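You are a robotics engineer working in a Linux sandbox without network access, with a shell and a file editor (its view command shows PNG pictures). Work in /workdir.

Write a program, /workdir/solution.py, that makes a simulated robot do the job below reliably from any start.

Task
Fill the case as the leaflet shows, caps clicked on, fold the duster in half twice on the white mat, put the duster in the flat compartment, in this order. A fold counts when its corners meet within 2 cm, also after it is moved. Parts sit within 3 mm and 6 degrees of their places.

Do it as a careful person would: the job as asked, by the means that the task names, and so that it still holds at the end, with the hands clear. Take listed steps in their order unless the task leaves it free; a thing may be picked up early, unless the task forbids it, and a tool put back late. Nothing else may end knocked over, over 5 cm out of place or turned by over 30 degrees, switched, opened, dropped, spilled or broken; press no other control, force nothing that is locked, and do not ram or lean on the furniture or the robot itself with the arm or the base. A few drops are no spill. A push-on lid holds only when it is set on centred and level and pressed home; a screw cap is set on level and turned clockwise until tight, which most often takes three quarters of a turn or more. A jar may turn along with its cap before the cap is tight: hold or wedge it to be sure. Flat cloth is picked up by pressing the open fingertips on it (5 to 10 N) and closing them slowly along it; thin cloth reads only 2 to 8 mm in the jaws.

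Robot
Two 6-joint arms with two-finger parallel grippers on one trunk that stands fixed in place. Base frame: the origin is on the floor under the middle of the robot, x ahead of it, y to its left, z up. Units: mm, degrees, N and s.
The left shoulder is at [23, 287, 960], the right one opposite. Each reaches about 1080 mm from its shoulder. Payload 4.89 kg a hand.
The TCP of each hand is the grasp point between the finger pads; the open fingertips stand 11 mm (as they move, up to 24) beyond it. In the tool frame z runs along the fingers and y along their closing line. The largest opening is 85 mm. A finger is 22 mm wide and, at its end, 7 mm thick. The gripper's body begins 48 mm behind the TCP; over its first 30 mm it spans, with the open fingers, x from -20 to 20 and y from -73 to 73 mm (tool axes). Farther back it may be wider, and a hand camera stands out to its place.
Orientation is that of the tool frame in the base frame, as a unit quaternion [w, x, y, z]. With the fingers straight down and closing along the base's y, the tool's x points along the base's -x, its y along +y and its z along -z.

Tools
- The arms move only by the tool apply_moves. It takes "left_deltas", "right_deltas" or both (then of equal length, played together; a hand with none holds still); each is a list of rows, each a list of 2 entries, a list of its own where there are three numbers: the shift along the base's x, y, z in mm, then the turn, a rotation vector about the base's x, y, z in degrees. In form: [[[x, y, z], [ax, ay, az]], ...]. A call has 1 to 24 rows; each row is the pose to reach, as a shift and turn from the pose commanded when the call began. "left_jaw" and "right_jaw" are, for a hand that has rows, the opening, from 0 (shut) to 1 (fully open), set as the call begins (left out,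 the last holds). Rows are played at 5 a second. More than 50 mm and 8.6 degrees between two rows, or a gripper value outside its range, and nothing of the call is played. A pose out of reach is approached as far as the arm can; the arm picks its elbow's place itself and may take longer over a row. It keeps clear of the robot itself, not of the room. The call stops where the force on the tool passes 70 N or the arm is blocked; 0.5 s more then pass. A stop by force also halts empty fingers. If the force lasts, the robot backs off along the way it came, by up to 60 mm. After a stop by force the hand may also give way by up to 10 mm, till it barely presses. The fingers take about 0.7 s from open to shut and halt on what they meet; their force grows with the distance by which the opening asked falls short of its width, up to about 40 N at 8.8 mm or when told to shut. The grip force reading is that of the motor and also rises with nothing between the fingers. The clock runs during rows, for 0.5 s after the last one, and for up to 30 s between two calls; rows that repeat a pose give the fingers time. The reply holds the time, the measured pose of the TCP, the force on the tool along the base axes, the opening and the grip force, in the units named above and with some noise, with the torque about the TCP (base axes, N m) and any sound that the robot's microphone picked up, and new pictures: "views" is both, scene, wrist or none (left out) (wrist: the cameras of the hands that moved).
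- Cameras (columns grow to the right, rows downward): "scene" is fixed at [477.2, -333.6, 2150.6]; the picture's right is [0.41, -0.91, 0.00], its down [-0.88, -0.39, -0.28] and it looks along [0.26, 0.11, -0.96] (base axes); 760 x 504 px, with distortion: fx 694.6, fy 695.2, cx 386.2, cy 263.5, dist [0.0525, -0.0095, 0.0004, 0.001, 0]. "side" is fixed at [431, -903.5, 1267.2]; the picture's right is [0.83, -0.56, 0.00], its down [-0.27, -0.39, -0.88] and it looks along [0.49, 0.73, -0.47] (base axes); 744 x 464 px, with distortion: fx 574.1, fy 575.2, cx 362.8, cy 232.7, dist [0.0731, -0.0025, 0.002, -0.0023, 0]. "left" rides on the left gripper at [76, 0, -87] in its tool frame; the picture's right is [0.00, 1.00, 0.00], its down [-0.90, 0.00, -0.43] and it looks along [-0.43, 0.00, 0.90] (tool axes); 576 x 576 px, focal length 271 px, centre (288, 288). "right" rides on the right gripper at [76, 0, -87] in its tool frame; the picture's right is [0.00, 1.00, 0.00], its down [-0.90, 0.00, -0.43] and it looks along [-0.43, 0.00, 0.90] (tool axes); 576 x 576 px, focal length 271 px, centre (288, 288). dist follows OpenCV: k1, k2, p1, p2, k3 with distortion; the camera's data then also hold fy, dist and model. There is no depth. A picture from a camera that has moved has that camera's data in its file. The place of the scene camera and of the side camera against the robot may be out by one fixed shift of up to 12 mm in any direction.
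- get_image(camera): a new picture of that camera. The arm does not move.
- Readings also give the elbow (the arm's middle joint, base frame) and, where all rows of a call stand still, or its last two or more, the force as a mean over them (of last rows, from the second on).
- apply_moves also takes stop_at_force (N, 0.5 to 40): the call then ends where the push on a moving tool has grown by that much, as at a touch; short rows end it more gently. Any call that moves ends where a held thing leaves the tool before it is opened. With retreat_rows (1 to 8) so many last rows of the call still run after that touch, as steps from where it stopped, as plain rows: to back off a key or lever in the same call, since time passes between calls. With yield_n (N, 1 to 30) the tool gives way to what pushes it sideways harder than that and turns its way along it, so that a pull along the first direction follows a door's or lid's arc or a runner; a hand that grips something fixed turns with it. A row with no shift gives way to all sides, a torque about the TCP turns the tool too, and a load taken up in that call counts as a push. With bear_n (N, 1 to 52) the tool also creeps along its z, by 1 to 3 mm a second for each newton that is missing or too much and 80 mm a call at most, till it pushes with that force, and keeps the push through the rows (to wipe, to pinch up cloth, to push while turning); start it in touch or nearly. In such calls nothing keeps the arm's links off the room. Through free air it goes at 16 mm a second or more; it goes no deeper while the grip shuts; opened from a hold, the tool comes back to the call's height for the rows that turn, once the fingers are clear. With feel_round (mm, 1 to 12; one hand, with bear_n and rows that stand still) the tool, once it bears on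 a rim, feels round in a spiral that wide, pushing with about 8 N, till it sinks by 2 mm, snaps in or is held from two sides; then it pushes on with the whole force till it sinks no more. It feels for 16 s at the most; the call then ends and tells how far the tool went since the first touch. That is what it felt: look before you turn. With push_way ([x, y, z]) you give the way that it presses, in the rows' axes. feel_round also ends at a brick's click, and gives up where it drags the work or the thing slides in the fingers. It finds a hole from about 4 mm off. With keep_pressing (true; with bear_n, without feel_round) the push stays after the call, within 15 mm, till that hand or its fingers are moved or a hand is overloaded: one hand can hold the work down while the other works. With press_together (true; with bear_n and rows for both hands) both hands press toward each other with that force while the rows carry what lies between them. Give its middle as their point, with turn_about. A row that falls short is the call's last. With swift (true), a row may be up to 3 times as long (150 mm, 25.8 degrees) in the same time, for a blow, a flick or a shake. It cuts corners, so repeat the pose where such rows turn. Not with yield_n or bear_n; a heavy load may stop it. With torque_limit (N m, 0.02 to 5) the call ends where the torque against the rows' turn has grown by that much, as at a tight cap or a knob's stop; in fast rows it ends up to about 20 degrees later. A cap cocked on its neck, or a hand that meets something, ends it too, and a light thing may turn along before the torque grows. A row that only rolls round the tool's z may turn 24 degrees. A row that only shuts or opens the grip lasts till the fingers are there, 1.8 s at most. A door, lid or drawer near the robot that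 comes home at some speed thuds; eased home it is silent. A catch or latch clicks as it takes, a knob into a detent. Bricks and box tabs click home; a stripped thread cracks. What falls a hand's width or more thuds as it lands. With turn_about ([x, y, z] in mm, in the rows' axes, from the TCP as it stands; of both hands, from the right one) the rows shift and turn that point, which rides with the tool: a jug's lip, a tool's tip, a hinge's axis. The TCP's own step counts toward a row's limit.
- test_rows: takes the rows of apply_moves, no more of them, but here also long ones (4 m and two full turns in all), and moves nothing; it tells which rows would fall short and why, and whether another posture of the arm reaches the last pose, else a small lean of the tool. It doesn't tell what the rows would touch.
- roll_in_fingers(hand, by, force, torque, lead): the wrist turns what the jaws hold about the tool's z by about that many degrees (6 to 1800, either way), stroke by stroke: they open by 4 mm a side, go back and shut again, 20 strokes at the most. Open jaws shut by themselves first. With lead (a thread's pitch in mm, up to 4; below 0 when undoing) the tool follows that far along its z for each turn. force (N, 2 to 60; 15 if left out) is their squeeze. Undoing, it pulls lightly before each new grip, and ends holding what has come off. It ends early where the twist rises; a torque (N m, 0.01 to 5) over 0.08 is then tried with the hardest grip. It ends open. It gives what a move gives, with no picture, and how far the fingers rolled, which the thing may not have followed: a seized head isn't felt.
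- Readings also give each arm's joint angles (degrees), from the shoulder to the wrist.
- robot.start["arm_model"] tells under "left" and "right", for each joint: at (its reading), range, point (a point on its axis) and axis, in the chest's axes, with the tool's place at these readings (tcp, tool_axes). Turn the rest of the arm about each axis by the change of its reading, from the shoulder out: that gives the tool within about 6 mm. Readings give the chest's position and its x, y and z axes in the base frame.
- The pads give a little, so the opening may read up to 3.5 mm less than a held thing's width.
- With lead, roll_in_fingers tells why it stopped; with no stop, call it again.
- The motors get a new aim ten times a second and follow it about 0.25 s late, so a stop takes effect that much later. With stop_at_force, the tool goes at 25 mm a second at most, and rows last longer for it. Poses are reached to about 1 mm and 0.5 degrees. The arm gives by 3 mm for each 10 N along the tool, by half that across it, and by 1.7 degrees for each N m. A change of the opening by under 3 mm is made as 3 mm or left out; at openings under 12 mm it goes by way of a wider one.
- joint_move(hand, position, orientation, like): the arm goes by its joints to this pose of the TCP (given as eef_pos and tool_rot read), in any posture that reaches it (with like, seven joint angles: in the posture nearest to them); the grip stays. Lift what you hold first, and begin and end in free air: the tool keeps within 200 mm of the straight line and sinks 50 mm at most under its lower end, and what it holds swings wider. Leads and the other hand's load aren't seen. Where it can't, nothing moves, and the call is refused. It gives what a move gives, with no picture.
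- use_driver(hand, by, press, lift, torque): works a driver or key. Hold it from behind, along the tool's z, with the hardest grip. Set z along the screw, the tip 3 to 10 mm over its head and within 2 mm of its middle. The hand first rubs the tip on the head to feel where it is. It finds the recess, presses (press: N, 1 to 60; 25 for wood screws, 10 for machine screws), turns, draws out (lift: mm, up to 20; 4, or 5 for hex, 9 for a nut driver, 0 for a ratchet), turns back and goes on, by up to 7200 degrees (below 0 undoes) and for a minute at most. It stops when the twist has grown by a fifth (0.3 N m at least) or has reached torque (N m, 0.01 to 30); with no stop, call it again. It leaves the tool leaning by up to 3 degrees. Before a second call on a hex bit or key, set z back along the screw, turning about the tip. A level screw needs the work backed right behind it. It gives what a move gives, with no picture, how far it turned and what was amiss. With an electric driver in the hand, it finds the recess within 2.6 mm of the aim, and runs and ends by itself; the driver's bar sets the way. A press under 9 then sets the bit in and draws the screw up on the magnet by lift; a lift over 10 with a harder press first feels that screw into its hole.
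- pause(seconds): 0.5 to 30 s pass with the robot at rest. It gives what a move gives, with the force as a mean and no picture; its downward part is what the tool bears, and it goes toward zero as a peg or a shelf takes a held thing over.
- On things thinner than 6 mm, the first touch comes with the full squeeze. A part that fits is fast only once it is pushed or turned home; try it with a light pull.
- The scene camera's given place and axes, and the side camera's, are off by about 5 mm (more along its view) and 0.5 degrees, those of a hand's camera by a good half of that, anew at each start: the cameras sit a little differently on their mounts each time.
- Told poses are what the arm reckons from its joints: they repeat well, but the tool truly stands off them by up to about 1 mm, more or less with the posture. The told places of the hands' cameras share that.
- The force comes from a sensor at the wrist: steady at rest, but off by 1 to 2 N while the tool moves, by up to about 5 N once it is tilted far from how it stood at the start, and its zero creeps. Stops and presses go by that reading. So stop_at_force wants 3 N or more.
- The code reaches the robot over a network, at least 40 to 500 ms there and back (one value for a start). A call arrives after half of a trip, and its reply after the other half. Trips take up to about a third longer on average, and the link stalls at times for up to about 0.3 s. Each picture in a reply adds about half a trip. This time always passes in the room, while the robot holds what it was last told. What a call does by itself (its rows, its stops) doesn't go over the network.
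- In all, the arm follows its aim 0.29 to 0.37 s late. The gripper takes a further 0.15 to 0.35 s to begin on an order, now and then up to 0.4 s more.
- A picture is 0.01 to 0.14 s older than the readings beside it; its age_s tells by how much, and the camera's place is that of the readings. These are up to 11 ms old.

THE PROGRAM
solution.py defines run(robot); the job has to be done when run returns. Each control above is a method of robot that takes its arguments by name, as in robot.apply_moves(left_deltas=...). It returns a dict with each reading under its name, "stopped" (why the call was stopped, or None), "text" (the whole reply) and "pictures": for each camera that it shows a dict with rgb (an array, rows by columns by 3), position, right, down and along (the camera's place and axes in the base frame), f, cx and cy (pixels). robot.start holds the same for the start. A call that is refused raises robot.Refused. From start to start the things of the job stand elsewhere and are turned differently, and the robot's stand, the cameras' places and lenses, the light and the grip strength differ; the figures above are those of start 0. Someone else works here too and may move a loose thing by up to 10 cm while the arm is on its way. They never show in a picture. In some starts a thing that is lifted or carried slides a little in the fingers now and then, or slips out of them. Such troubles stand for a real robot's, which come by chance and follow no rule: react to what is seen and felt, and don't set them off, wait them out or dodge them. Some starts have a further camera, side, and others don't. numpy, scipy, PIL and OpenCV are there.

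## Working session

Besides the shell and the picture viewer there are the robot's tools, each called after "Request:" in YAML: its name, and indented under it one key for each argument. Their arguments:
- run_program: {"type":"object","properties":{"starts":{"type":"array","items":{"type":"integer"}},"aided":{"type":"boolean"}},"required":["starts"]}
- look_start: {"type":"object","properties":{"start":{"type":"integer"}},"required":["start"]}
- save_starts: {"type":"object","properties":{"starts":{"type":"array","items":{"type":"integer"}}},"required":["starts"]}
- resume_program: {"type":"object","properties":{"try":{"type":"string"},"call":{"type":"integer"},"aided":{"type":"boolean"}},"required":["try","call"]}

Start 0 reads:
t: 0.0
left_eef_pos: [626.2, 122.3, 1017.7]
left_tool_rot: [0.0, 0.001, 1.0, 0.0]
left_contact_force: [0.0, 0.0, 0.0]
left_torque: [0.0, 0.0, 0.0]
left_finger_gap: 85.2
left_gripper_force: 0.0
left_joint angles: [15.6, 20.1, 0.0, 84.6, 104.7, 90.0, 15.6]
left_elbow: [198.9, 373.9, 1359.0]
right_eef_pos: [514.1, -344.7, 982.2]
right_tool_rot: [0.0, 0.0, 1.0, 0.0]
right_contact_force: [0.0, 0.0, 0.0]
right_torque: [0.0, 0.0, 0.0]
right_finger_gap: 85.2
right_gripper_force: 0.1
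right_joint angles: [-7.5, -2.3, 0.0, 116.5, 114.1, 90.0, -7.5]
right_elbow: [44.0, -411.0, 1385.1]
chest position: [0.1, -0.0, 960.0]
chest axes: [[1.0, 0.0, 0.0], [0.0, 1.0, 0.0], [0.0, 0.0, 1.0]]
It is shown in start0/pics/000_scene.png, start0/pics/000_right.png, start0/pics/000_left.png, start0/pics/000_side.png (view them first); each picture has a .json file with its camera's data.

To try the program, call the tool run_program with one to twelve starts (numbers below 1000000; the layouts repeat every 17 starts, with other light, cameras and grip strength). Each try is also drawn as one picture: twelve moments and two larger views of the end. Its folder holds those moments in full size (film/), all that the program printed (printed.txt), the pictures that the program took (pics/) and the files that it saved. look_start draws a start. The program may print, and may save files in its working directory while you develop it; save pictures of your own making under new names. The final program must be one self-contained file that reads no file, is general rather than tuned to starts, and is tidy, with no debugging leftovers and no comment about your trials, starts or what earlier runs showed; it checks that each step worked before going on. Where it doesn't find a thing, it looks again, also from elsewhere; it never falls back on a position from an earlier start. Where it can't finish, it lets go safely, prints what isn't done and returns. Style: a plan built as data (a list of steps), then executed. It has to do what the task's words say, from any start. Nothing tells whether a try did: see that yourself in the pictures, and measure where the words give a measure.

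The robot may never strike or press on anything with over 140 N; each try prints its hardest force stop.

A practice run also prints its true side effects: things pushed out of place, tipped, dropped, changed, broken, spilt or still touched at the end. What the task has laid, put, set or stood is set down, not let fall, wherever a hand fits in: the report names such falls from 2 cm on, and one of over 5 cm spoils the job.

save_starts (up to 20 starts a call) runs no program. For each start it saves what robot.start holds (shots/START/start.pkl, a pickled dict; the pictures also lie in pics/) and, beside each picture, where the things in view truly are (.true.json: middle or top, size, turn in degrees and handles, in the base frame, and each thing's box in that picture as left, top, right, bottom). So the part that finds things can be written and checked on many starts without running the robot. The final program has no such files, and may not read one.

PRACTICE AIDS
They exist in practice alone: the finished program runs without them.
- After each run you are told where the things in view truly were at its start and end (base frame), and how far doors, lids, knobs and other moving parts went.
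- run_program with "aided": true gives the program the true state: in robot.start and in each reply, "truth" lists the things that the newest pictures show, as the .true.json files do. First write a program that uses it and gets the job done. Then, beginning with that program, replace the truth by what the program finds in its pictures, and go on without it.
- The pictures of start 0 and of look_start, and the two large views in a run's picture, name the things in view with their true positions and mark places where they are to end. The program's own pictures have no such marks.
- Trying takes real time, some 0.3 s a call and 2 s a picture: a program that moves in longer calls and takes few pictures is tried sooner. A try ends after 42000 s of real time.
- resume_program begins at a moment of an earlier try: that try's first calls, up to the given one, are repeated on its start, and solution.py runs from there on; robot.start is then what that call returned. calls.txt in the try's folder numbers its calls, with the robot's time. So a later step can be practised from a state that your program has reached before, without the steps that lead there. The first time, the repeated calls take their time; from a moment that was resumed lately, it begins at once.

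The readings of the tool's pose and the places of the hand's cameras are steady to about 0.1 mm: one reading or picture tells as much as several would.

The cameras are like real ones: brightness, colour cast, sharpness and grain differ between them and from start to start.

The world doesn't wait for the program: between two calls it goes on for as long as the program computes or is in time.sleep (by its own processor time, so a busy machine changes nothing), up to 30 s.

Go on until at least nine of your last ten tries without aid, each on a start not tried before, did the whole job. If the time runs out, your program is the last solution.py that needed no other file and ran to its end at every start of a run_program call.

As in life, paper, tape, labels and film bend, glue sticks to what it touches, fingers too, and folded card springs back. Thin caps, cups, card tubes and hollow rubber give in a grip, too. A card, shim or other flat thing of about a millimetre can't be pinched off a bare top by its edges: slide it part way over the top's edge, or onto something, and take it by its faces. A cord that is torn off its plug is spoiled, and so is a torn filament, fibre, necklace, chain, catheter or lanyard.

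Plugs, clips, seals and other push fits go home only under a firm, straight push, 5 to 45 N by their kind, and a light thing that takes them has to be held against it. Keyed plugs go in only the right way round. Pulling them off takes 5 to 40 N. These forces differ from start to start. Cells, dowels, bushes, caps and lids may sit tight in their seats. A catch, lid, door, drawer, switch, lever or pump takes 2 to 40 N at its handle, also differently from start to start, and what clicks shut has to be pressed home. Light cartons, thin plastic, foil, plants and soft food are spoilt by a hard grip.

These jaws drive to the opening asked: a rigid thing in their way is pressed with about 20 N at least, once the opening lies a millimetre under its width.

```bash
cd /workdir; ls -laR . | head -60; cat start0/pics/*.json; nproc; free -g; python3 -c "import cv2, numpy, scipy; print(cv2.__version__, numpy.__version__, scipy.__version__)"
```

```text
.:
total 16
drwxr-xr-x  4 agent agent 4096 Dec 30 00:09 .
drwxr-xr-x 22 root  root  4096 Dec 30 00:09 ..
drwxr-xr-x  2 agent agent 4096 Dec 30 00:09 pics
drwxr-xr-x  3 agent agent 4096 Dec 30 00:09 start0

./pics:
total 8
drwxr-xr-x 2 agent agent 4096 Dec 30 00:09 .
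drwxr-xr-x 4 agent agent 4096 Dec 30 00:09 ..

./start0:
total 12
drwxr-xr-x 3 agent agent 4096 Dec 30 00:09 .
drwxr-xr-x 4 agent agent 4096 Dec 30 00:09 ..
drwxr-xr-x 2 agent agent 4096 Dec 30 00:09 pics

./start0/pics:
total 1832
drwxr-xr-x 2 agent agent   4096 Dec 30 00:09 .
drwxr-xr-x 3 agent agent   4096 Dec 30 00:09 ..
-rw-r--r-- 1 agent agent    195 Jan  1  1970 000_left.json
-rw-r--r-- 1 agent agent 419156 Jan  1  1970 000_left.png
-rw-r--r-- 1 agent agent    192 Jan  1  1970 000_right.json
-rw-r--r-- 1 agent agent 388662 Jan  1  1970 000_right.png
-rw-r--r-- 1 agent agent    274 Jan  1  1970 000_scene.json
-rw-r--r-- 1 agent agent 535939 Jan  1  1970 000_scene.png
-rw-r--r-- 1 agent agent    275 Jan  1  1970 000_side.json
-rw-r--r-- 1 agent agent 501324 Jan  1  1970 000_side.png
{"position": [550.2, 122.3, 1103.7], "right": [0.0017, 1.0, -0.0006], "down": [0.9031, -0.0013, 0.4295], "along": [0.4295, -0.0013, -0.9031], "f": 271.1, "cx": 288.0, "cy": 288.0, "age_s": 0.051}{"position": [437.3, -344.4, 1069.3], "right": [0.0002, 1.0, 0.0], "down": [0.9032, -0.0002, 0.4292], "along": [0.4292, -0.0001, -0.9032], "f": 271.1, "cx": 288.0, "cy": 288.0, "age_s": 0.041}{"position": [477.2, -333.6, 2150.6], "right": [0.4061, -0.9138, 0.0], "down": [-0.8768, -0.3896, -0.2819], "along": [0.2576, 0.1145, -0.9595], "f": 694.6, "cx": 386.2, "cy": 263.5, "fy": 695.2, "dist": [0.0525, -0.0095, 0.0004, 0.001, 0], "model": "radial", "age_s": 0.072}{"position": [431.0, -903.5, 1267.2], "right": [0.8278, -0.5611, 0.0], "down": [-0.2656, -0.3919, -0.8808], "along": [0.4942, 0.7291, -0.4734], "f": 574.1, "cx": 362.8, "cy": 232.7, "fy": 575.2, "dist": [0.0731, -0.0025, 0.002, -0.0023, 0], "model": "radial", "age_s": 0.071}2
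               total        used        free      shared  buff/cache   available
Mem:               3           0           3           0           0           3
Swap:              0           0           0
4.12.0 2.3.5 1.16.1
```

View /workdir/start0/pics/000_scene.png

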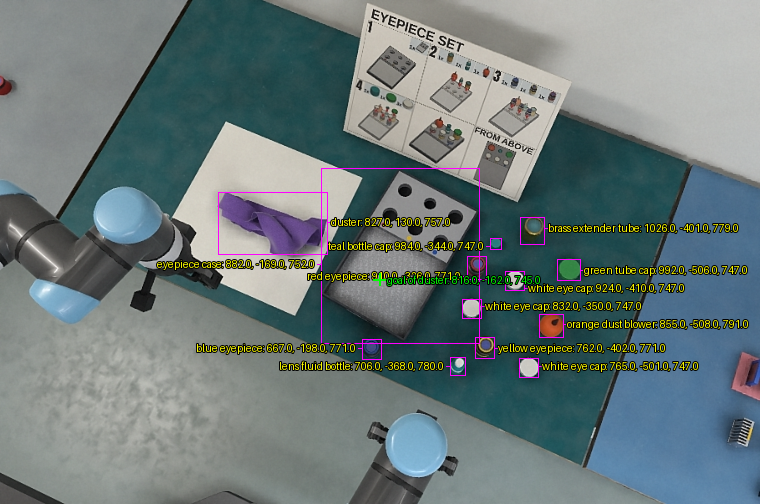

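View /workdir/start0/pics/000_right.png

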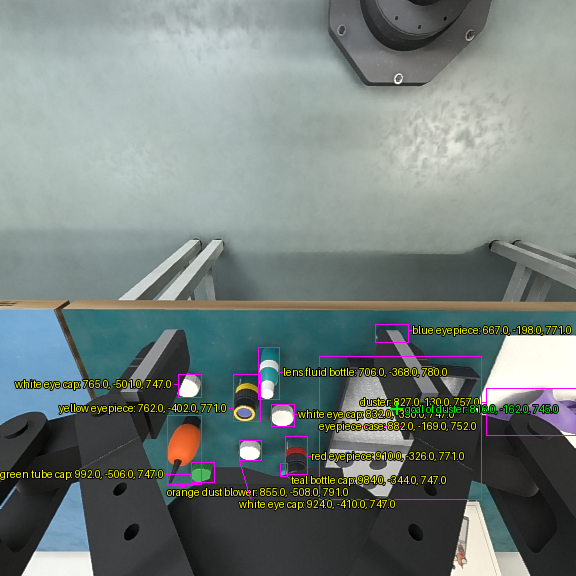

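View /workdir/start0/pics/000_left.png

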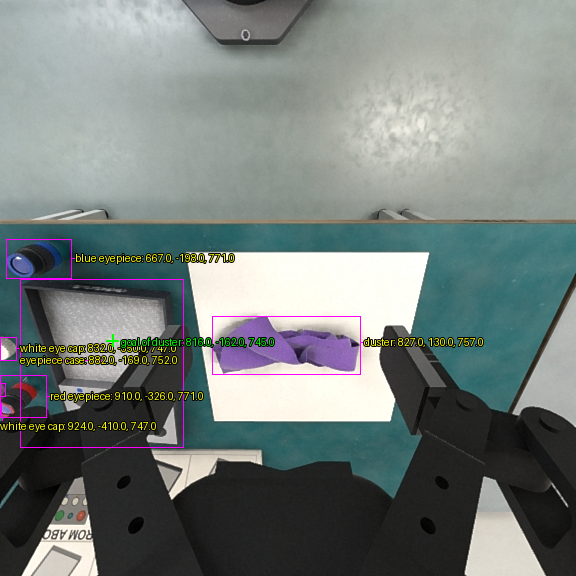

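View /workdir/start0/pics/000_side.png

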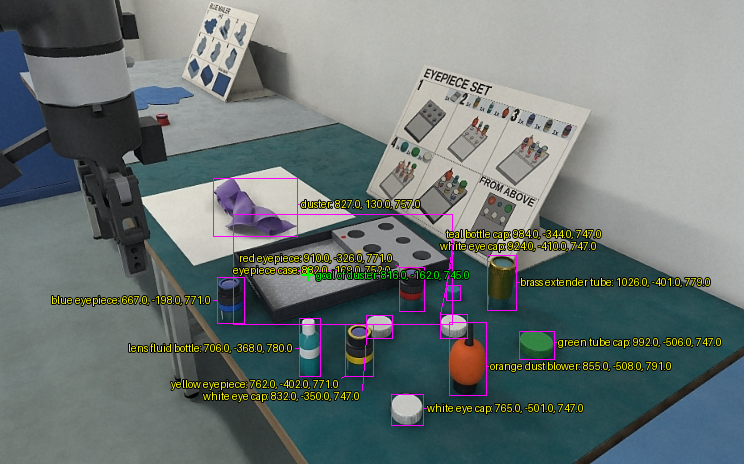

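Request:
save_starts:
  starts: [0,1,2,3,4,5,6,7,8,9,10,11,12,13,14,15,16]

```text
shots/0: start.pkl, pics/000_scene.true.json, pics/000_right.true.json, pics/000_left.true.json, pics/000_side.true.json
shots/1: start.pkl, pics/000_scene.true.json, pics/000_right.true.json, pics/000_left.true.json, pics/000_side.true.json
shots/2: start.pkl, pics/000_scene.true.json, pics/000_right.true.json, pics/000_left.true.json, pics/000_side.true.json
shots/3: start.pkl, pics/000_scene.true.json, pics/000_right.true.json, pics/000_left.true.json, pics/000_side.true.json
shots/4: start.pkl, pics/000_scene.true.json, pics/000_right.true.json, pics/000_left.true.json, pics/000_side.true.json
shots/5: start.pkl, pics/000_scene.true.json, pics/000_right.true.json, pics/000_left.true.json, pics/000_side.true.json
shots/6: start.pkl, pics/000_scene.true.json, pics/000_right.true.json, pics/000_left.true.json, pics/000_side.true.json
shots/7: start.pkl, pics/000_scene.true.json, pics/000_right.true.json, pics/000_left.true.json, pics/000_side.true.json
shots/8: start.pkl, pics/000_scene.true.json, pics/000_right.true.json, pics/000_left.true.json, pics/000_side.true.json
shots/9: start.pkl, pics/000_scene.true.json, pics/000_right.true.json, pics/000_left.true.json, pics/000_side.true.json
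shots/10: start.pkl, pics/000_scene.true.json, pics/000_right.true.json, pics/000_left.true.json, pics/000_side.true.json
shots/11: start.pkl, pics/000_scene.true.json, pics/000_right.true.json, pics/000_left.true.json, pics/000_side.true.json
shots/12: start.pkl, pics/000_scene.true.json, pics/000_right.true.json, pics/000_left.true.json, pics/000_side.true.json
shots/13: start.pkl, pics/000_scene.true.json, pics/000_right.true.json, pics/000_left.true.json, pics/000_side.true.json
shots/14: start.pkl, pics/000_scene.true.json, pics/000_right.true.json, pics/000_left.true.json, pics/000_side.true.json
shots/15: start.pkl, pics/000_scene.true.json, pics/000_right.true.json, pics/000_left.true.json, pics/000_side.true.json
shots/16: start.pkl, pics/000_scene.true.json, pics/000_right.true.json, pics/000_left.true.json, pics/000_side.true.json
```

```bash
cd /workdir; ls shots/0 shots/0/pics; cat shots/0/pics/000_scene.true.json; python3 -c "
import pickle
d=pickle.load(open('shots/0/start.pkl','rb'))
for k,v in d.items():
    if k=='pictures':
        for c,p in v.items(): print(c,{a:(b if a!='rgb' else b.shape) for a,b in p.items()})
    else: print(k,':',v)
"
```

```text
shots/0:
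pics
start.pkl

shots/0/pics:
000_left.json
000_left.png
000_left.true.json
000_right.json
000_right.png
000_right.true.json
000_scene.json
000_scene.png
000_scene.true.json
000_side.json
000_side.png
000_side.true.json
{"time_s": 0.0, "things": [{"name": "eyepiece case", "centre": [882.0, -169.0, 752.0], "size": [198.0, 324.0, 24.0], "yaw": -96.0, "tilt": 0, "foot_top_z": [740.0, 764.0], "box": [321, 168, 479, 343]}, {"name": "red eyepiece", "centre": [910.0, -326.0, 771.0], "size": [37.0, 37.0, 62.0], "yaw": -176.0, "tilt": 0, "foot_top_z": [740.0, 802.0], "box": [467, 256, 486, 279]}, {"name": "yellow eyepiece", "centre": [762.0, -402.0, 771.0], "size": [37.0, 37.0, 62.0], "yaw": -169.0, "tilt": 0, "foot_top_z": [740.0, 802.0], "box": [475, 337, 494, 358]}, {"name": "blue eyepiece", "centre": [667.0, -198.0, 771.0], "size": [37.0, 37.0, 62.0], "yaw": -129.0, "tilt": 0, "foot_top_z": [740.0, 802.0], "box": [362, 339, 381, 359]}, {"name": "brass extender tube", "centre": [1026.0, -401.0, 779.0], "size": [39.0, 39.0, 78.0], "yaw": 170.0, "tilt": 0, "foot_top_z": [740.0, 818.0], "box": [520, 217, 544, 244]}, {"name": "lens fluid bottle", "centre": [706.0, -368.0, 780.0], "size": [26.0, 26.0, 80.0], "yaw": 64.0, "tilt": 0, "foot_top_z": [740.0, 820.0], "box": [450, 357, 465, 375]}, {"name": "orange dust blower", "centre": [855.0, -508.0, 791.0], "size": [45.0, 45.0, 102.0], "yaw": 147.0, "tilt": 0, "foot_top_z": [740.0, 842.0], "box": [539, 314, 563, 337]}, {"name": "white eye cap", "centre": [765.0, -501.0, 747.0], "size": [38.0, 38.0, 14.0], "yaw": -102.0, "tilt": 0, "foot_top_z": [740.0, 754.0], "box": [519, 358, 538, 377]}, {"name": "white eye cap", "centre": [832.0, -350.0, 747.0], "size": [38.0, 38.0, 14.0], "yaw": -149.0, "tilt": 0, "foot_top_z": [740.0, 754.0], "box":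 [462, 299, 481, 318]}, {"name": "white eye cap", "centre": [924.0, -410.0, 747.0], "size": [38.0, 38.0, 14.0], "yaw": 7.0, "tilt": 0, "foot_top_z": [740.0, 754.0], "box": [505, 271, 524, 290]}, {"name": "green tube cap", "centre": [992.0, -506.0, 747.0], "size": [45.0, 45.0, 14.0], "yaw": 25.0, "tilt": 0, "foot_top_z": [740.0, 754.0], "box": [557, 259, 580, 280]}, {"name": "teal bottle cap", "centre": [984.0, -344.0, 747.0], "size": [22.0, 22.0, 14.0], "yaw": -167.0, "tilt": 0, "foot_top_z": [740.0, 754.0], "box": [490, 238, 501, 249]}, {"name": "duster", "centre": [827.0, 130.0, 757.0], "corners": [[890.0, 9.0, 743.0], [852.0, 225.0, 769.0], [801.0, 217.0, 761.0], [826.0, 1.0, 743.0]], "top_z": 787.0, "own_corners": [[807.0, 209.0, 743.0], [818.0, 131.0, 743.0], [890.0, 9.0, 743.0], [773.0, 90.0, 743.0]], "lies_open": 0.23, "box": [218, 192, 327, 254]}, {"name": "white mat", "top": [840.0, 150.0, 742.0], "size": [336.0, 336.0], "yaw": -90.0}, {"name": "flat compartment", "top": [816.0, -162.0, 745.0], "size": [188.0, 182.0], "yaw": -96.0}]}stopped : None
text : t: 0.0
left_eef_pos: [626.2, 122.3, 1017.7]
left_tool_rot: [0.0, 0.001, 1.0, 0.0]
left_contact_force: [0.0, 0.0, 0.0]
left_torque: [0.0, 0.0, 0.0]
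left_finger_gap: 85.2
left_gripper_force: 0.0
left_joint angles: [15.6, 20.1, 0.0, 84.6, 104.7, 90.0, 15.6]
left_elbow: [198.9, 373.9, 1359.0]
right_eef_pos: [514.1, -344.7, 982.2]
right_tool_rot: [0.0, 0.0, 1.0, 0.0]
right_contact_force: [0.0, 0.0, 0.0]
right_torque: [0.0, 0.0, 0.0]
right_finger_gap: 85.2
right_gripper_force: 0.1
right_joint angles: [-7.5, -2.3, 0.0, 116.5, 114.1, 90.0, -7.5]
right_elbow: [44.0, -411.0, 1385.1]
chest position: [0.1, -0.0, 960.0]
chest axes: [[1.0, 0.0, 0.0], [0.0, 1.0, 0.0], [0.0, 0.0, 1.0]]
t : 0.0
left_eef_pos : [626.2, 122.3, 1017.7]
left_tool_rot : [0.0, 0.001, 1.0, 0.0]
left_contact_force : [0.0, 0.0, 0.0]
left_torque : [0.0, 0.0, 0.0]
left_finger_gap : 85.2
left_gripper_force : 0.0
left_joint angles : [15.6, 20.1, 0.0, 84.6, 104.7, 90.0, 15.6]
left_elbow : [198.9, 373.9, 1359.0]
right_eef_pos : [514.1, -344.7, 982.2]
right_tool_rot : [0.0, 0.0, 1.0, 0.0]
right_contact_force : [0.0, 0.0, 0.0]
right_torque : [0.0, 0.0, 0.0]
right_finger_gap : 85.2
right_gripper_force : 0.1
right_joint angles : [-7.5, -2.3, 0.0, 116.5, 114.1, 90.0, -7.5]
right_elbow : [44.0, -411.0, 1385.1]
chest position : [0.1, -0.0, 960.0]
chest axes : [[1.0, 0.0, 0.0], [0.0, 1.0, 0.0], [0.0, 0.0, 1.0]]
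scene {'position': array([ 477.2, -333.6, 2150.6]), 'right': array([ 0.4061, -0.9138,  0.    ]), 'down': array([-0.8768, -0.3896, -0.2819]), 'along': array([ 0.2576,  0.1145, -0.9595]), 'f': 694.6, 'cx': 386.2, 'cy': 263.5, 'fy': 695.2, 'dist': array([ 0.0525, -0.0095,  0.0004,  0.001 ,  0.    ]), 'model': 'radial', 'age_s': 0.072, 'rgb': (504, 760, 3)}
right {'position': array([ 437.3, -344.4, 1069.3]), 'right': array([2.e-04, 1.e+00, 0.e+00]), 'down': array([ 9.032e-01, -2.000e-04,  4.292e-01]), 'along': array([ 4.292e-01, -1.000e-04, -9.032e-01]), 'f': 271.1, 'cx': 288.0, 'cy': 288.0, 'age_s': 0.041, 'rgb': (576, 576, 3)}
left {'position': array([ 550.2,  122.3, 1103.7]), 'right': array([ 1.7e-03,  1.0e+00, -6.0e-04]), 'down': array([ 0.9031, -0.0013,  0.4295]), 'along': array([ 0.4295, -0.0013, -0.9031]), 'f': 271.1, 'cx': 288.0, 'cy': 288.0, 'age_s': 0.051, 'rgb': (576, 576, 3)}
side {'position': array([ 431. , -903.5, 1267.2]), 'right': array([ 0.8278, -0.5611,  0.    ]), 'down': array([-0.2656, -0.3919, -0.8808]), 'along': array([ 0.4942,  0.7291, -0.4734]), 'f': 574.1, 'cx': 362.8, 'cy': 232.7, 'fy': 575.2, 'dist': array([ 0.0731, -0.0025,  0.002 , -0.0023,  0.    ]), 'model': 'radial', 'age_s': 0.071, 'rgb': (464, 744, 3)}
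arm_model : {'left': {'at': [15.65, 20.12, 0.0, 84.56, 104.7, 90.0, 15.58], 'range': [[-170.0, 170.0], [-95.0, 112.0], [0.0, 0.0], [2.0, 164.0], [-66.0, 273.0], [-170.0, 170.0], [-175.0, 175.0]], 'point': [[60.0, 420.0, 0.0], [22.8, 287.1, 0.0], [22.8, 287.1, 0.0], [198.9, 373.8, 399.1], [564.0, 271.5, 299.7], [529.8, 149.3, 299.7], [626.1, 122.3, 199.7]], 'axis': [[0.0, 0.0, -1.0], [0.2697, 0.9629, 0.0], [0.0, 0.0, 0.0], [0.2697, 0.9629, 0.0], [-0.2697, -0.9629, 0.0], [0.9629, -0.2697, 0.0002], [-0.0002, 0.0001, 1.0]], 'slides': [False, False, False, False, False, False, False], 'tcp': [626.1, 122.2, 57.6], 'tool_axes': [[-1.0, 0.0011, -0.0002], [0.0011, 1.0, -0.0001], [0.0002, -0.0001, -1.0]]}, 'right': {'at': [-7.51, -2.33, 0.0, 116.46, 114.12, 89.99, -7.52], 'range': [[-170.0, 170.0], [-95.0, 112.0], [0.0, 0.0], [2.0, 164.0], [-66.0, 273.0], [-170.0, 170.0], [-175.0, 175.0]], 'point': [[60.0, -420.0, 0.0], [78.0, -283.2, 0.0], [78.0, -283.2, 0.0], [43.8, -410.8, 424.6], [398.4, -457.6, 264.4], [415.0, -331.7, 264.4], [514.2, -344.7, 164.4]], 'axis': [[0.0, 0.0, 1.0], [0.1307, 0.9914, 0.0], [0.0, 0.0, 0.0], [0.1307, 0.9914, 0.0], [-0.1307, -0.9914, 0.0], [-0.9914, 0.1307, 0.0002], [-0.0002, 0.0002, -1.0]], 'slides': [False, False, False, False, False, False, False], 'tcp': [514.2, -344.7, 22.3], 'tool_axes': [[-1.0, -0.0002, 0.0002], [-0.0002, 1.0, 0.0002], [-0.0002, 0.0002, -1.0]]}}
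```

```bash
cd /workdir; mkdir -p tmp; cat > tmp/montage.py <<'E'
import pickle, numpy as np, cv2, json
S=[pickle.load(open(f'shots/{i}/start.pkl','rb')) for i in range(17)]
for k in range(0,17,6):
    ims=[]
    for i in range(k,min(k+6,17)):
        im=S[i]['pictures']['scene']['rgb'][:,:,::-1].copy()
        c=np.zeros((560,800,3),np.uint8); h,w=im.shape[:2]; c[:min(h,560),:min(w,800)]=im[:560,:800]
        cv2.putText(c,str(i),(10,30),0,1,(0,255,255),2); ims.append(c)
    while len(ims)<6: ims.append(np.zeros_like(ims[0]))
    cv2.imwrite(f'tmp/m{k}.png',np.vstack([np.hstack(ims[j:j+2]) for j in (0,2,4)]))
for i,s in enumerate(S):
    print(i,{c:(p['rgb'].shape[:2],round(p['f'])) for c,p in s['pictures'].items()}, s['pictures']['scene']['position'], s['left_eef_pos'], s['right_eef_pos'], s['chest position'])
    t=json.load(open(f'shots/{i}/pics/000_scene.true.json'))
    for th in t['things']:
        if th['name'] in('eyepiece case','white mat','flat compartment'): print('    ',th['name'],th.get('centre',th.get('top')),th['size'],th['yaw'])
        if th['name']=='duster': print('    duster',th['centre'],th['own_corners'],th['lies_open'],th['top_z'])
E
python3 tmp/montage.py
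```

```text
0 {'scene': ((504, 760), 695), 'right': ((576, 576), 271), 'left': ((576, 576), 271), 'side': ((464, 744), 574)} [ 477.2 -333.6 2150.6] [626.2, 122.3, 1017.7] [514.1, -344.7, 982.2] [0.1, -0.0, 960.0]
     eyepiece case [882.0, -169.0, 752.0] [198.0, 324.0, 24.0] -96.0
    duster [827.0, 130.0, 757.0] [[807.0, 209.0, 743.0], [818.0, 131.0, 743.0], [890.0, 9.0, 743.0], [773.0, 90.0, 743.0]] 0.23 787.0
     white mat [840.0, 150.0, 742.0] [336.0, 336.0] -90.0
     flat compartment [816.0, -162.0, 745.0] [188.0, 182.0] -96.0
1 {'scene': ((504, 760), 695), 'right': ((576, 576), 271), 'left': ((576, 576), 271), 'side': ((464, 744), 469)} [ 630.1  121.3 2204. ] [639.3, 323.8, 1065.3] [587.2, -224.9, 1030.8] [-0.0, -0.1, 960.1]
     eyepiece case [679.0, -10.0, 752.0] [198.0, 324.0, 24.0] -88.0
    duster [609.0, 322.0, 758.0] [[568.0, 380.0, 743.0], [611.0, 316.0, 743.0], [703.0, 233.0, 743.0], [585.0, 268.0, 743.0]] 0.19 795.0
     white mat [690.0, 300.0, 742.0] [336.0, 336.0] -90.0
     flat compartment [613.0, -13.0, 745.0] [188.0, 182.0] -88.0
2 {'scene': ((504, 760), 593), 'right': ((576, 576), 271), 'left': ((576, 576), 271), 'side': ((464, 744), 617)} [ 475.4   70.8 1825.4] [692.2, 292.4, 1045.1] [621.4, -328.7, 1018.2] [0.0, 0.1, 959.9]
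     eyepiece case [764.0, -46.0, 752.0] [198.0, 324.0, 24.0] -93.0
    duster [703.0, 275.0, 757.0] [[680.0, 369.0, 743.0], [696.0, 294.0, 742.0], [772.0, 164.0, 743.0], [765.0, 194.0, 743.0]] 0.22 798.0
     white mat [740.0, 250.0, 742.0] [336.0, 336.0] -90.0
     flat compartment [698.0, -43.0, 745.0] [188.0, 182.0] -93.0
3 {'scene': ((504, 760), 621), 'right': ((576, 576), 271), 'left': ((576, 576), 271), 'side': ((464, 744), 510)} [ 207.9  -46.3 1909.5] [468.2, -73.2, 1017.4] [219.0, -920.4, 1072.6] [0.0, -0.0, 960.0]
     eyepiece case [439.0, -255.0, 752.0] [198.0, 324.0, 24.0] -91.0
    duster [394.0, 60.0, 760.0] [[372.0, 137.0, 743.0], [425.0, 61.0, 743.0], [471.0, -49.0, 747.0], [354.0, 43.0, 743.0]] 0.25 799.0
     white mat [440.0, 50.0, 742.0] [336.0, 336.0] -90.0
     flat compartment [374.0, -253.0, 745.0] [188.0, 182.0] -91.0
4 {'scene': ((504, 760), 606), 'right': ((576, 576), 271), 'left': ((576, 576), 271), 'side': ((464, 744), 516)} [ 868.5  -78.1 1835.8] [630.6, 281.8, 1023.3] [609.7, -206.9, 1026.8] [-0.1, 0.0, 960.1]
     eyepiece case [683.0, 6.0, 752.0] [198.0, 324.0, 24.0] -91.0
    duster [671.0, 314.0, 757.0] [[641.0, 393.0, 743.0], [691.0, 347.0, 749.0], [740.0, 206.0, 743.0], [632.0, 275.0, 742.0]] 0.21 797.0
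     white mat [690.0, 300.0, 742.0] [336.0, 336.0] -90.0
     flat compartment [617.0, 6.0, 745.0] [188.0, 182.0] -91.0
5 {'scene': ((504, 760), 583), 'right': ((576, 576), 271), 'left': ((576, 576), 271), 'side': ((464, 744), 572)} [ 414.9  260.9 1808.8] [504.2, 244.1, 1069.1] [646.5, -289.0, 1005.4] [-0.0, -0.0, 959.9]
     eyepiece case [706.0, 8.0, 752.0] [198.0, 324.0, 24.0] -91.0
    duster [695.0, 292.0, 759.0] [[704.0, 370.0, 743.0], [727.0, 308.0, 745.0], [719.0, 171.0, 743.0], [706.0, 313.0, 778.0]] 0.19 795.0
     white mat [690.0, 300.0, 742.0] [336.0, 336.0] -90.0
     flat compartment [640.0, 9.0, 745.0] [188.0, 182.0] -91.0
6 {'scene': ((504, 760), 515), 'right': ((576, 576), 271), 'left': ((576, 576), 271), 'side': ((464, 744), 617)} [ 319.9   51.4 1822.5] [540.8, 146.8, 1007.1] [499.9, -331.2, 1068.6] [-0.1, 0.2, 959.8]
     eyepiece case [574.0, -151.0, 752.0] [198.0, 324.0, 24.0] -90.0
    duster [476.0, 154.0, 761.0] [[424.0, 231.0, 743.0], [489.0, 175.0, 742.0], [564.0, 69.0, 743.0], [473.0, 114.0, 764.0]] 0.2 808.0
     white mat [540.0, 150.0, 742.0] [336.0, 336.0] -90.0
     flat compartment [508.0, -150.0, 745.0] [188.0, 182.0] -90.0
7 {'scene': ((504, 760), 688), 'right': ((576, 576), 271), 'left': ((576, 576), 271), 'side': ((464, 744), 617)} [ 360.3  -34.7 1819.1] [591.8, 302.2, 1085.2] [662.5, -335.2, 1026.6] [0.1, 0.0, 960.0]
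     eyepiece case [709.0, -2.0, 752.0] [198.0, 324.0, 24.0] -93.0
    duster [613.0, 290.0, 762.0] [[596.0, 371.0, 743.0], [623.0, 298.0, 742.0], [664.0, 176.0, 743.0], [575.0, 270.0, 742.0]] 0.2 803.0
     white mat [690.0, 300.0, 742.0] [336.0, 336.0] -90.0
     flat compartment [643.0, 2.0, 745.0] [188.0, 182.0] -93.0
8 {'scene': ((504, 760), 556), 'right': ((576, 576), 271), 'left': ((576, 576), 271), 'side': ((464, 744), 617)} [ 856.4  159.3 1856.2] [692.9, 328.0, 1010.9] [515.2, -220.7, 1071.2] [-0.0, -0.0, 960.0]
     eyepiece case [778.0, -8.0, 752.0] [198.0, 324.0, 24.0] -98.0
    duster [790.0, 306.0, 758.0] [[768.0, 382.0, 743.0], [790.0, 315.0, 742.0], [845.0, 188.0, 743.0], [824.0, 320.0, 747.0]] 0.19 801.0
     white mat [790.0, 300.0, 742.0] [336.0, 336.0] -90.0
     flat compartment [712.0, 1.0, 745.0] [188.0, 182.0] -98.0
9 {'scene': ((504, 760), 491), 'right': ((576, 576), 271), 'left': ((576, 576), 271), 'side': ((464, 744), 617)} [ 568.8  222.9 1805. ] [554.5, 78.8, 1049.0] [584.4, -297.6, 1030.7] [-0.2, -0.1, 960.1]
     eyepiece case [778.0, -107.0, 752.0] [198.0, 324.0, 24.0] -90.0
    duster [761.0, 246.0, 763.0] [[758.0, 330.0, 743.0], [792.0, 251.0, 743.0], [798.0, 130.0, 743.0], [719.0, 229.0, 742.0]] 0.19 804.0
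     white mat [740.0, 200.0, 742.0] [336.0, 336.0] -90.0
     flat compartment [712.0, -107.0, 745.0] [188.0, 182.0] -90.0
10 {'scene': ((504, 760), 671), 'right': ((576, 576), 271), 'left': ((576, 576), 271), 'side': ((464, 744), 540)} [1043.   -64.  1811.6] [624.5, 151.2, 1036.6] [557.1, -380.4, 1067.7] [0.0, 0.0, 960.1]
     eyepiece case [785.0, -162.0, 752.0] [198.0, 324.0, 24.0] -90.0
    duster [702.0, 163.0, 757.0] [[712.0, 248.0, 743.0], [718.0, 173.0, 742.0], [721.0, 38.0, 743.0], [657.0, 149.0, 754.0]] 0.2 795.0
     white mat [740.0, 150.0, 742.0] [336.0, 336.0] -90.0
     flat compartment [719.0, -161.0, 745.0] [188.0, 182.0] -90.0
11 {'scene': ((504, 760), 461), 'right': ((576, 576), 271), 'left': ((576, 576), 271), 'side': ((464, 744), 617)} [ 603.3  317.9 1795.9] [631.2, 252.0, 987.3] [587.7, -224.9, 1043.6] [-0.1, 0.1, 959.9]
     eyepiece case [770.0, 9.0, 752.0] [198.0, 324.0, 24.0] -89.0
    duster [761.0, 274.0, 761.0] [[726.0, 353.0, 743.0], [768.0, 281.0, 742.0], [838.0, 182.0, 743.0], [731.0, 239.0, 759.0]] 0.19 803.0
     white mat [790.0, 300.0, 742.0] [336.0, 336.0] -90.0
     flat compartment [704.0, 8.0, 745.0] [188.0, 182.0] -89.0
12 {'scene': ((504, 760), 652), 'right': ((576, 576), 271), 'left': ((576, 576), 271), 'side': ((464, 744), 557)} [ 560.6  -78.  1837.6] [592.7, 215.8, 1079.1] [605.2, -406.0, 1045.6] [0.0, 0.0, 960.0]
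     eyepiece case [762.0, -102.0, 752.0] [198.0, 324.0, 24.0] -85.0
    duster [732.0, 207.0, 758.0] [[680.0, 276.0, 743.0], [731.0, 199.0, 743.0], [830.0, 124.0, 743.0], [707.0, 160.0, 742.0]] 0.2 791.0
     white mat [740.0, 200.0, 742.0] [336.0, 336.0] -90.0
     flat compartment [696.0, -108.0, 745.0] [188.0, 182.0] -85.0
13 {'scene': ((504, 760), 574), 'right': ((576, 576), 271), 'left': ((576, 576), 271), 'side': ((464, 744), 567)} [ 455.   109.8 1833.1] [660.1, 335.2, 1035.6] [495.8, -261.2, 1082.5] [0.0, 0.1, 960.1]
     eyepiece case [692.0, -5.0, 752.0] [198.0, 324.0, 24.0] -97.0
    duster [657.0, 320.0, 759.0] [[640.0, 408.0, 743.0], [676.0, 337.0, 743.0], [725.0, 217.0, 743.0], [596.0, 289.0, 743.0]] 0.22 801.0
     white mat [690.0, 300.0, 742.0] [336.0, 336.0] -90.0
     flat compartment [627.0, 3.0, 745.0] [188.0, 182.0] -97.0
14 {'scene': ((504, 760), 514), 'right': ((576, 576), 271), 'left': ((576, 576), 271), 'side': ((464, 744), 550)} [ 576.5  336.5 1785.1] [625.8, 319.9, 1002.9] [665.6, -332.1, 1063.2] [0.0, 0.0, 960.1]
     eyepiece case [770.0, 2.0, 752.0] [198.0, 324.0, 24.0] -93.0
    duster [806.0, 282.0, 758.0] [[766.0, 352.0, 743.0], [803.0, 287.0, 743.0], [890.0, 177.0, 743.0], [769.0, 248.0, 743.0]] 0.21 798.0
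     white mat [790.0, 300.0, 742.0] [336.0, 336.0] -90.0
     flat compartment [704.0, 6.0, 745.0] [188.0, 182.0] -93.0
15 {'scene': ((504, 760), 589), 'right': ((576, 576), 271), 'left': ((576, 576), 271), 'side': ((464, 744), 617)} [ 509.3   50.2 1787.8] [528.2, 187.6, 1051.8] [671.2, -303.9, 1073.1] [-0.1, -0.0, 960.1]
     eyepiece case [775.0, -100.0, 752.0] [198.0, 324.0, 24.0] -92.0
    duster [773.0, 221.0, 761.0] [[782.0, 305.0, 743.0], [807.0, 227.0, 753.0], [798.0, 107.0, 743.0], [811.0, 131.0, 748.0]] 0.21 802.0
     white mat [790.0, 200.0, 742.0] [336.0, 336.0] -90.0
     flat compartment [709.0, -98.0, 745.0] [188.0, 182.0] -92.0
16 {'scene': ((504, 760), 548), 'right': ((576, 576), 271), 'left': ((576, 576), 271), 'side': ((464, 744), 554)} [ 732.6  206.1 1806.8] [541.4, 144.0, 1025.9] [618.1, -290.9, 987.7] [0.1, 0.1, 960.1]
     eyepiece case [678.0, -105.0, 752.0] [198.0, 324.0, 24.0] -89.0
    duster [696.0, 190.0, 759.0] [[664.0, 265.0, 743.0], [729.0, 209.0, 743.0], [788.0, 99.0, 743.0], [662.0, 152.0, 743.0]] 0.24 803.0
     white mat [690.0, 200.0, 742.0] [336.0, 336.0] -90.0
     flat compartment [612.0, -106.0, 745.0] [188.0, 182.0] -89.0
```

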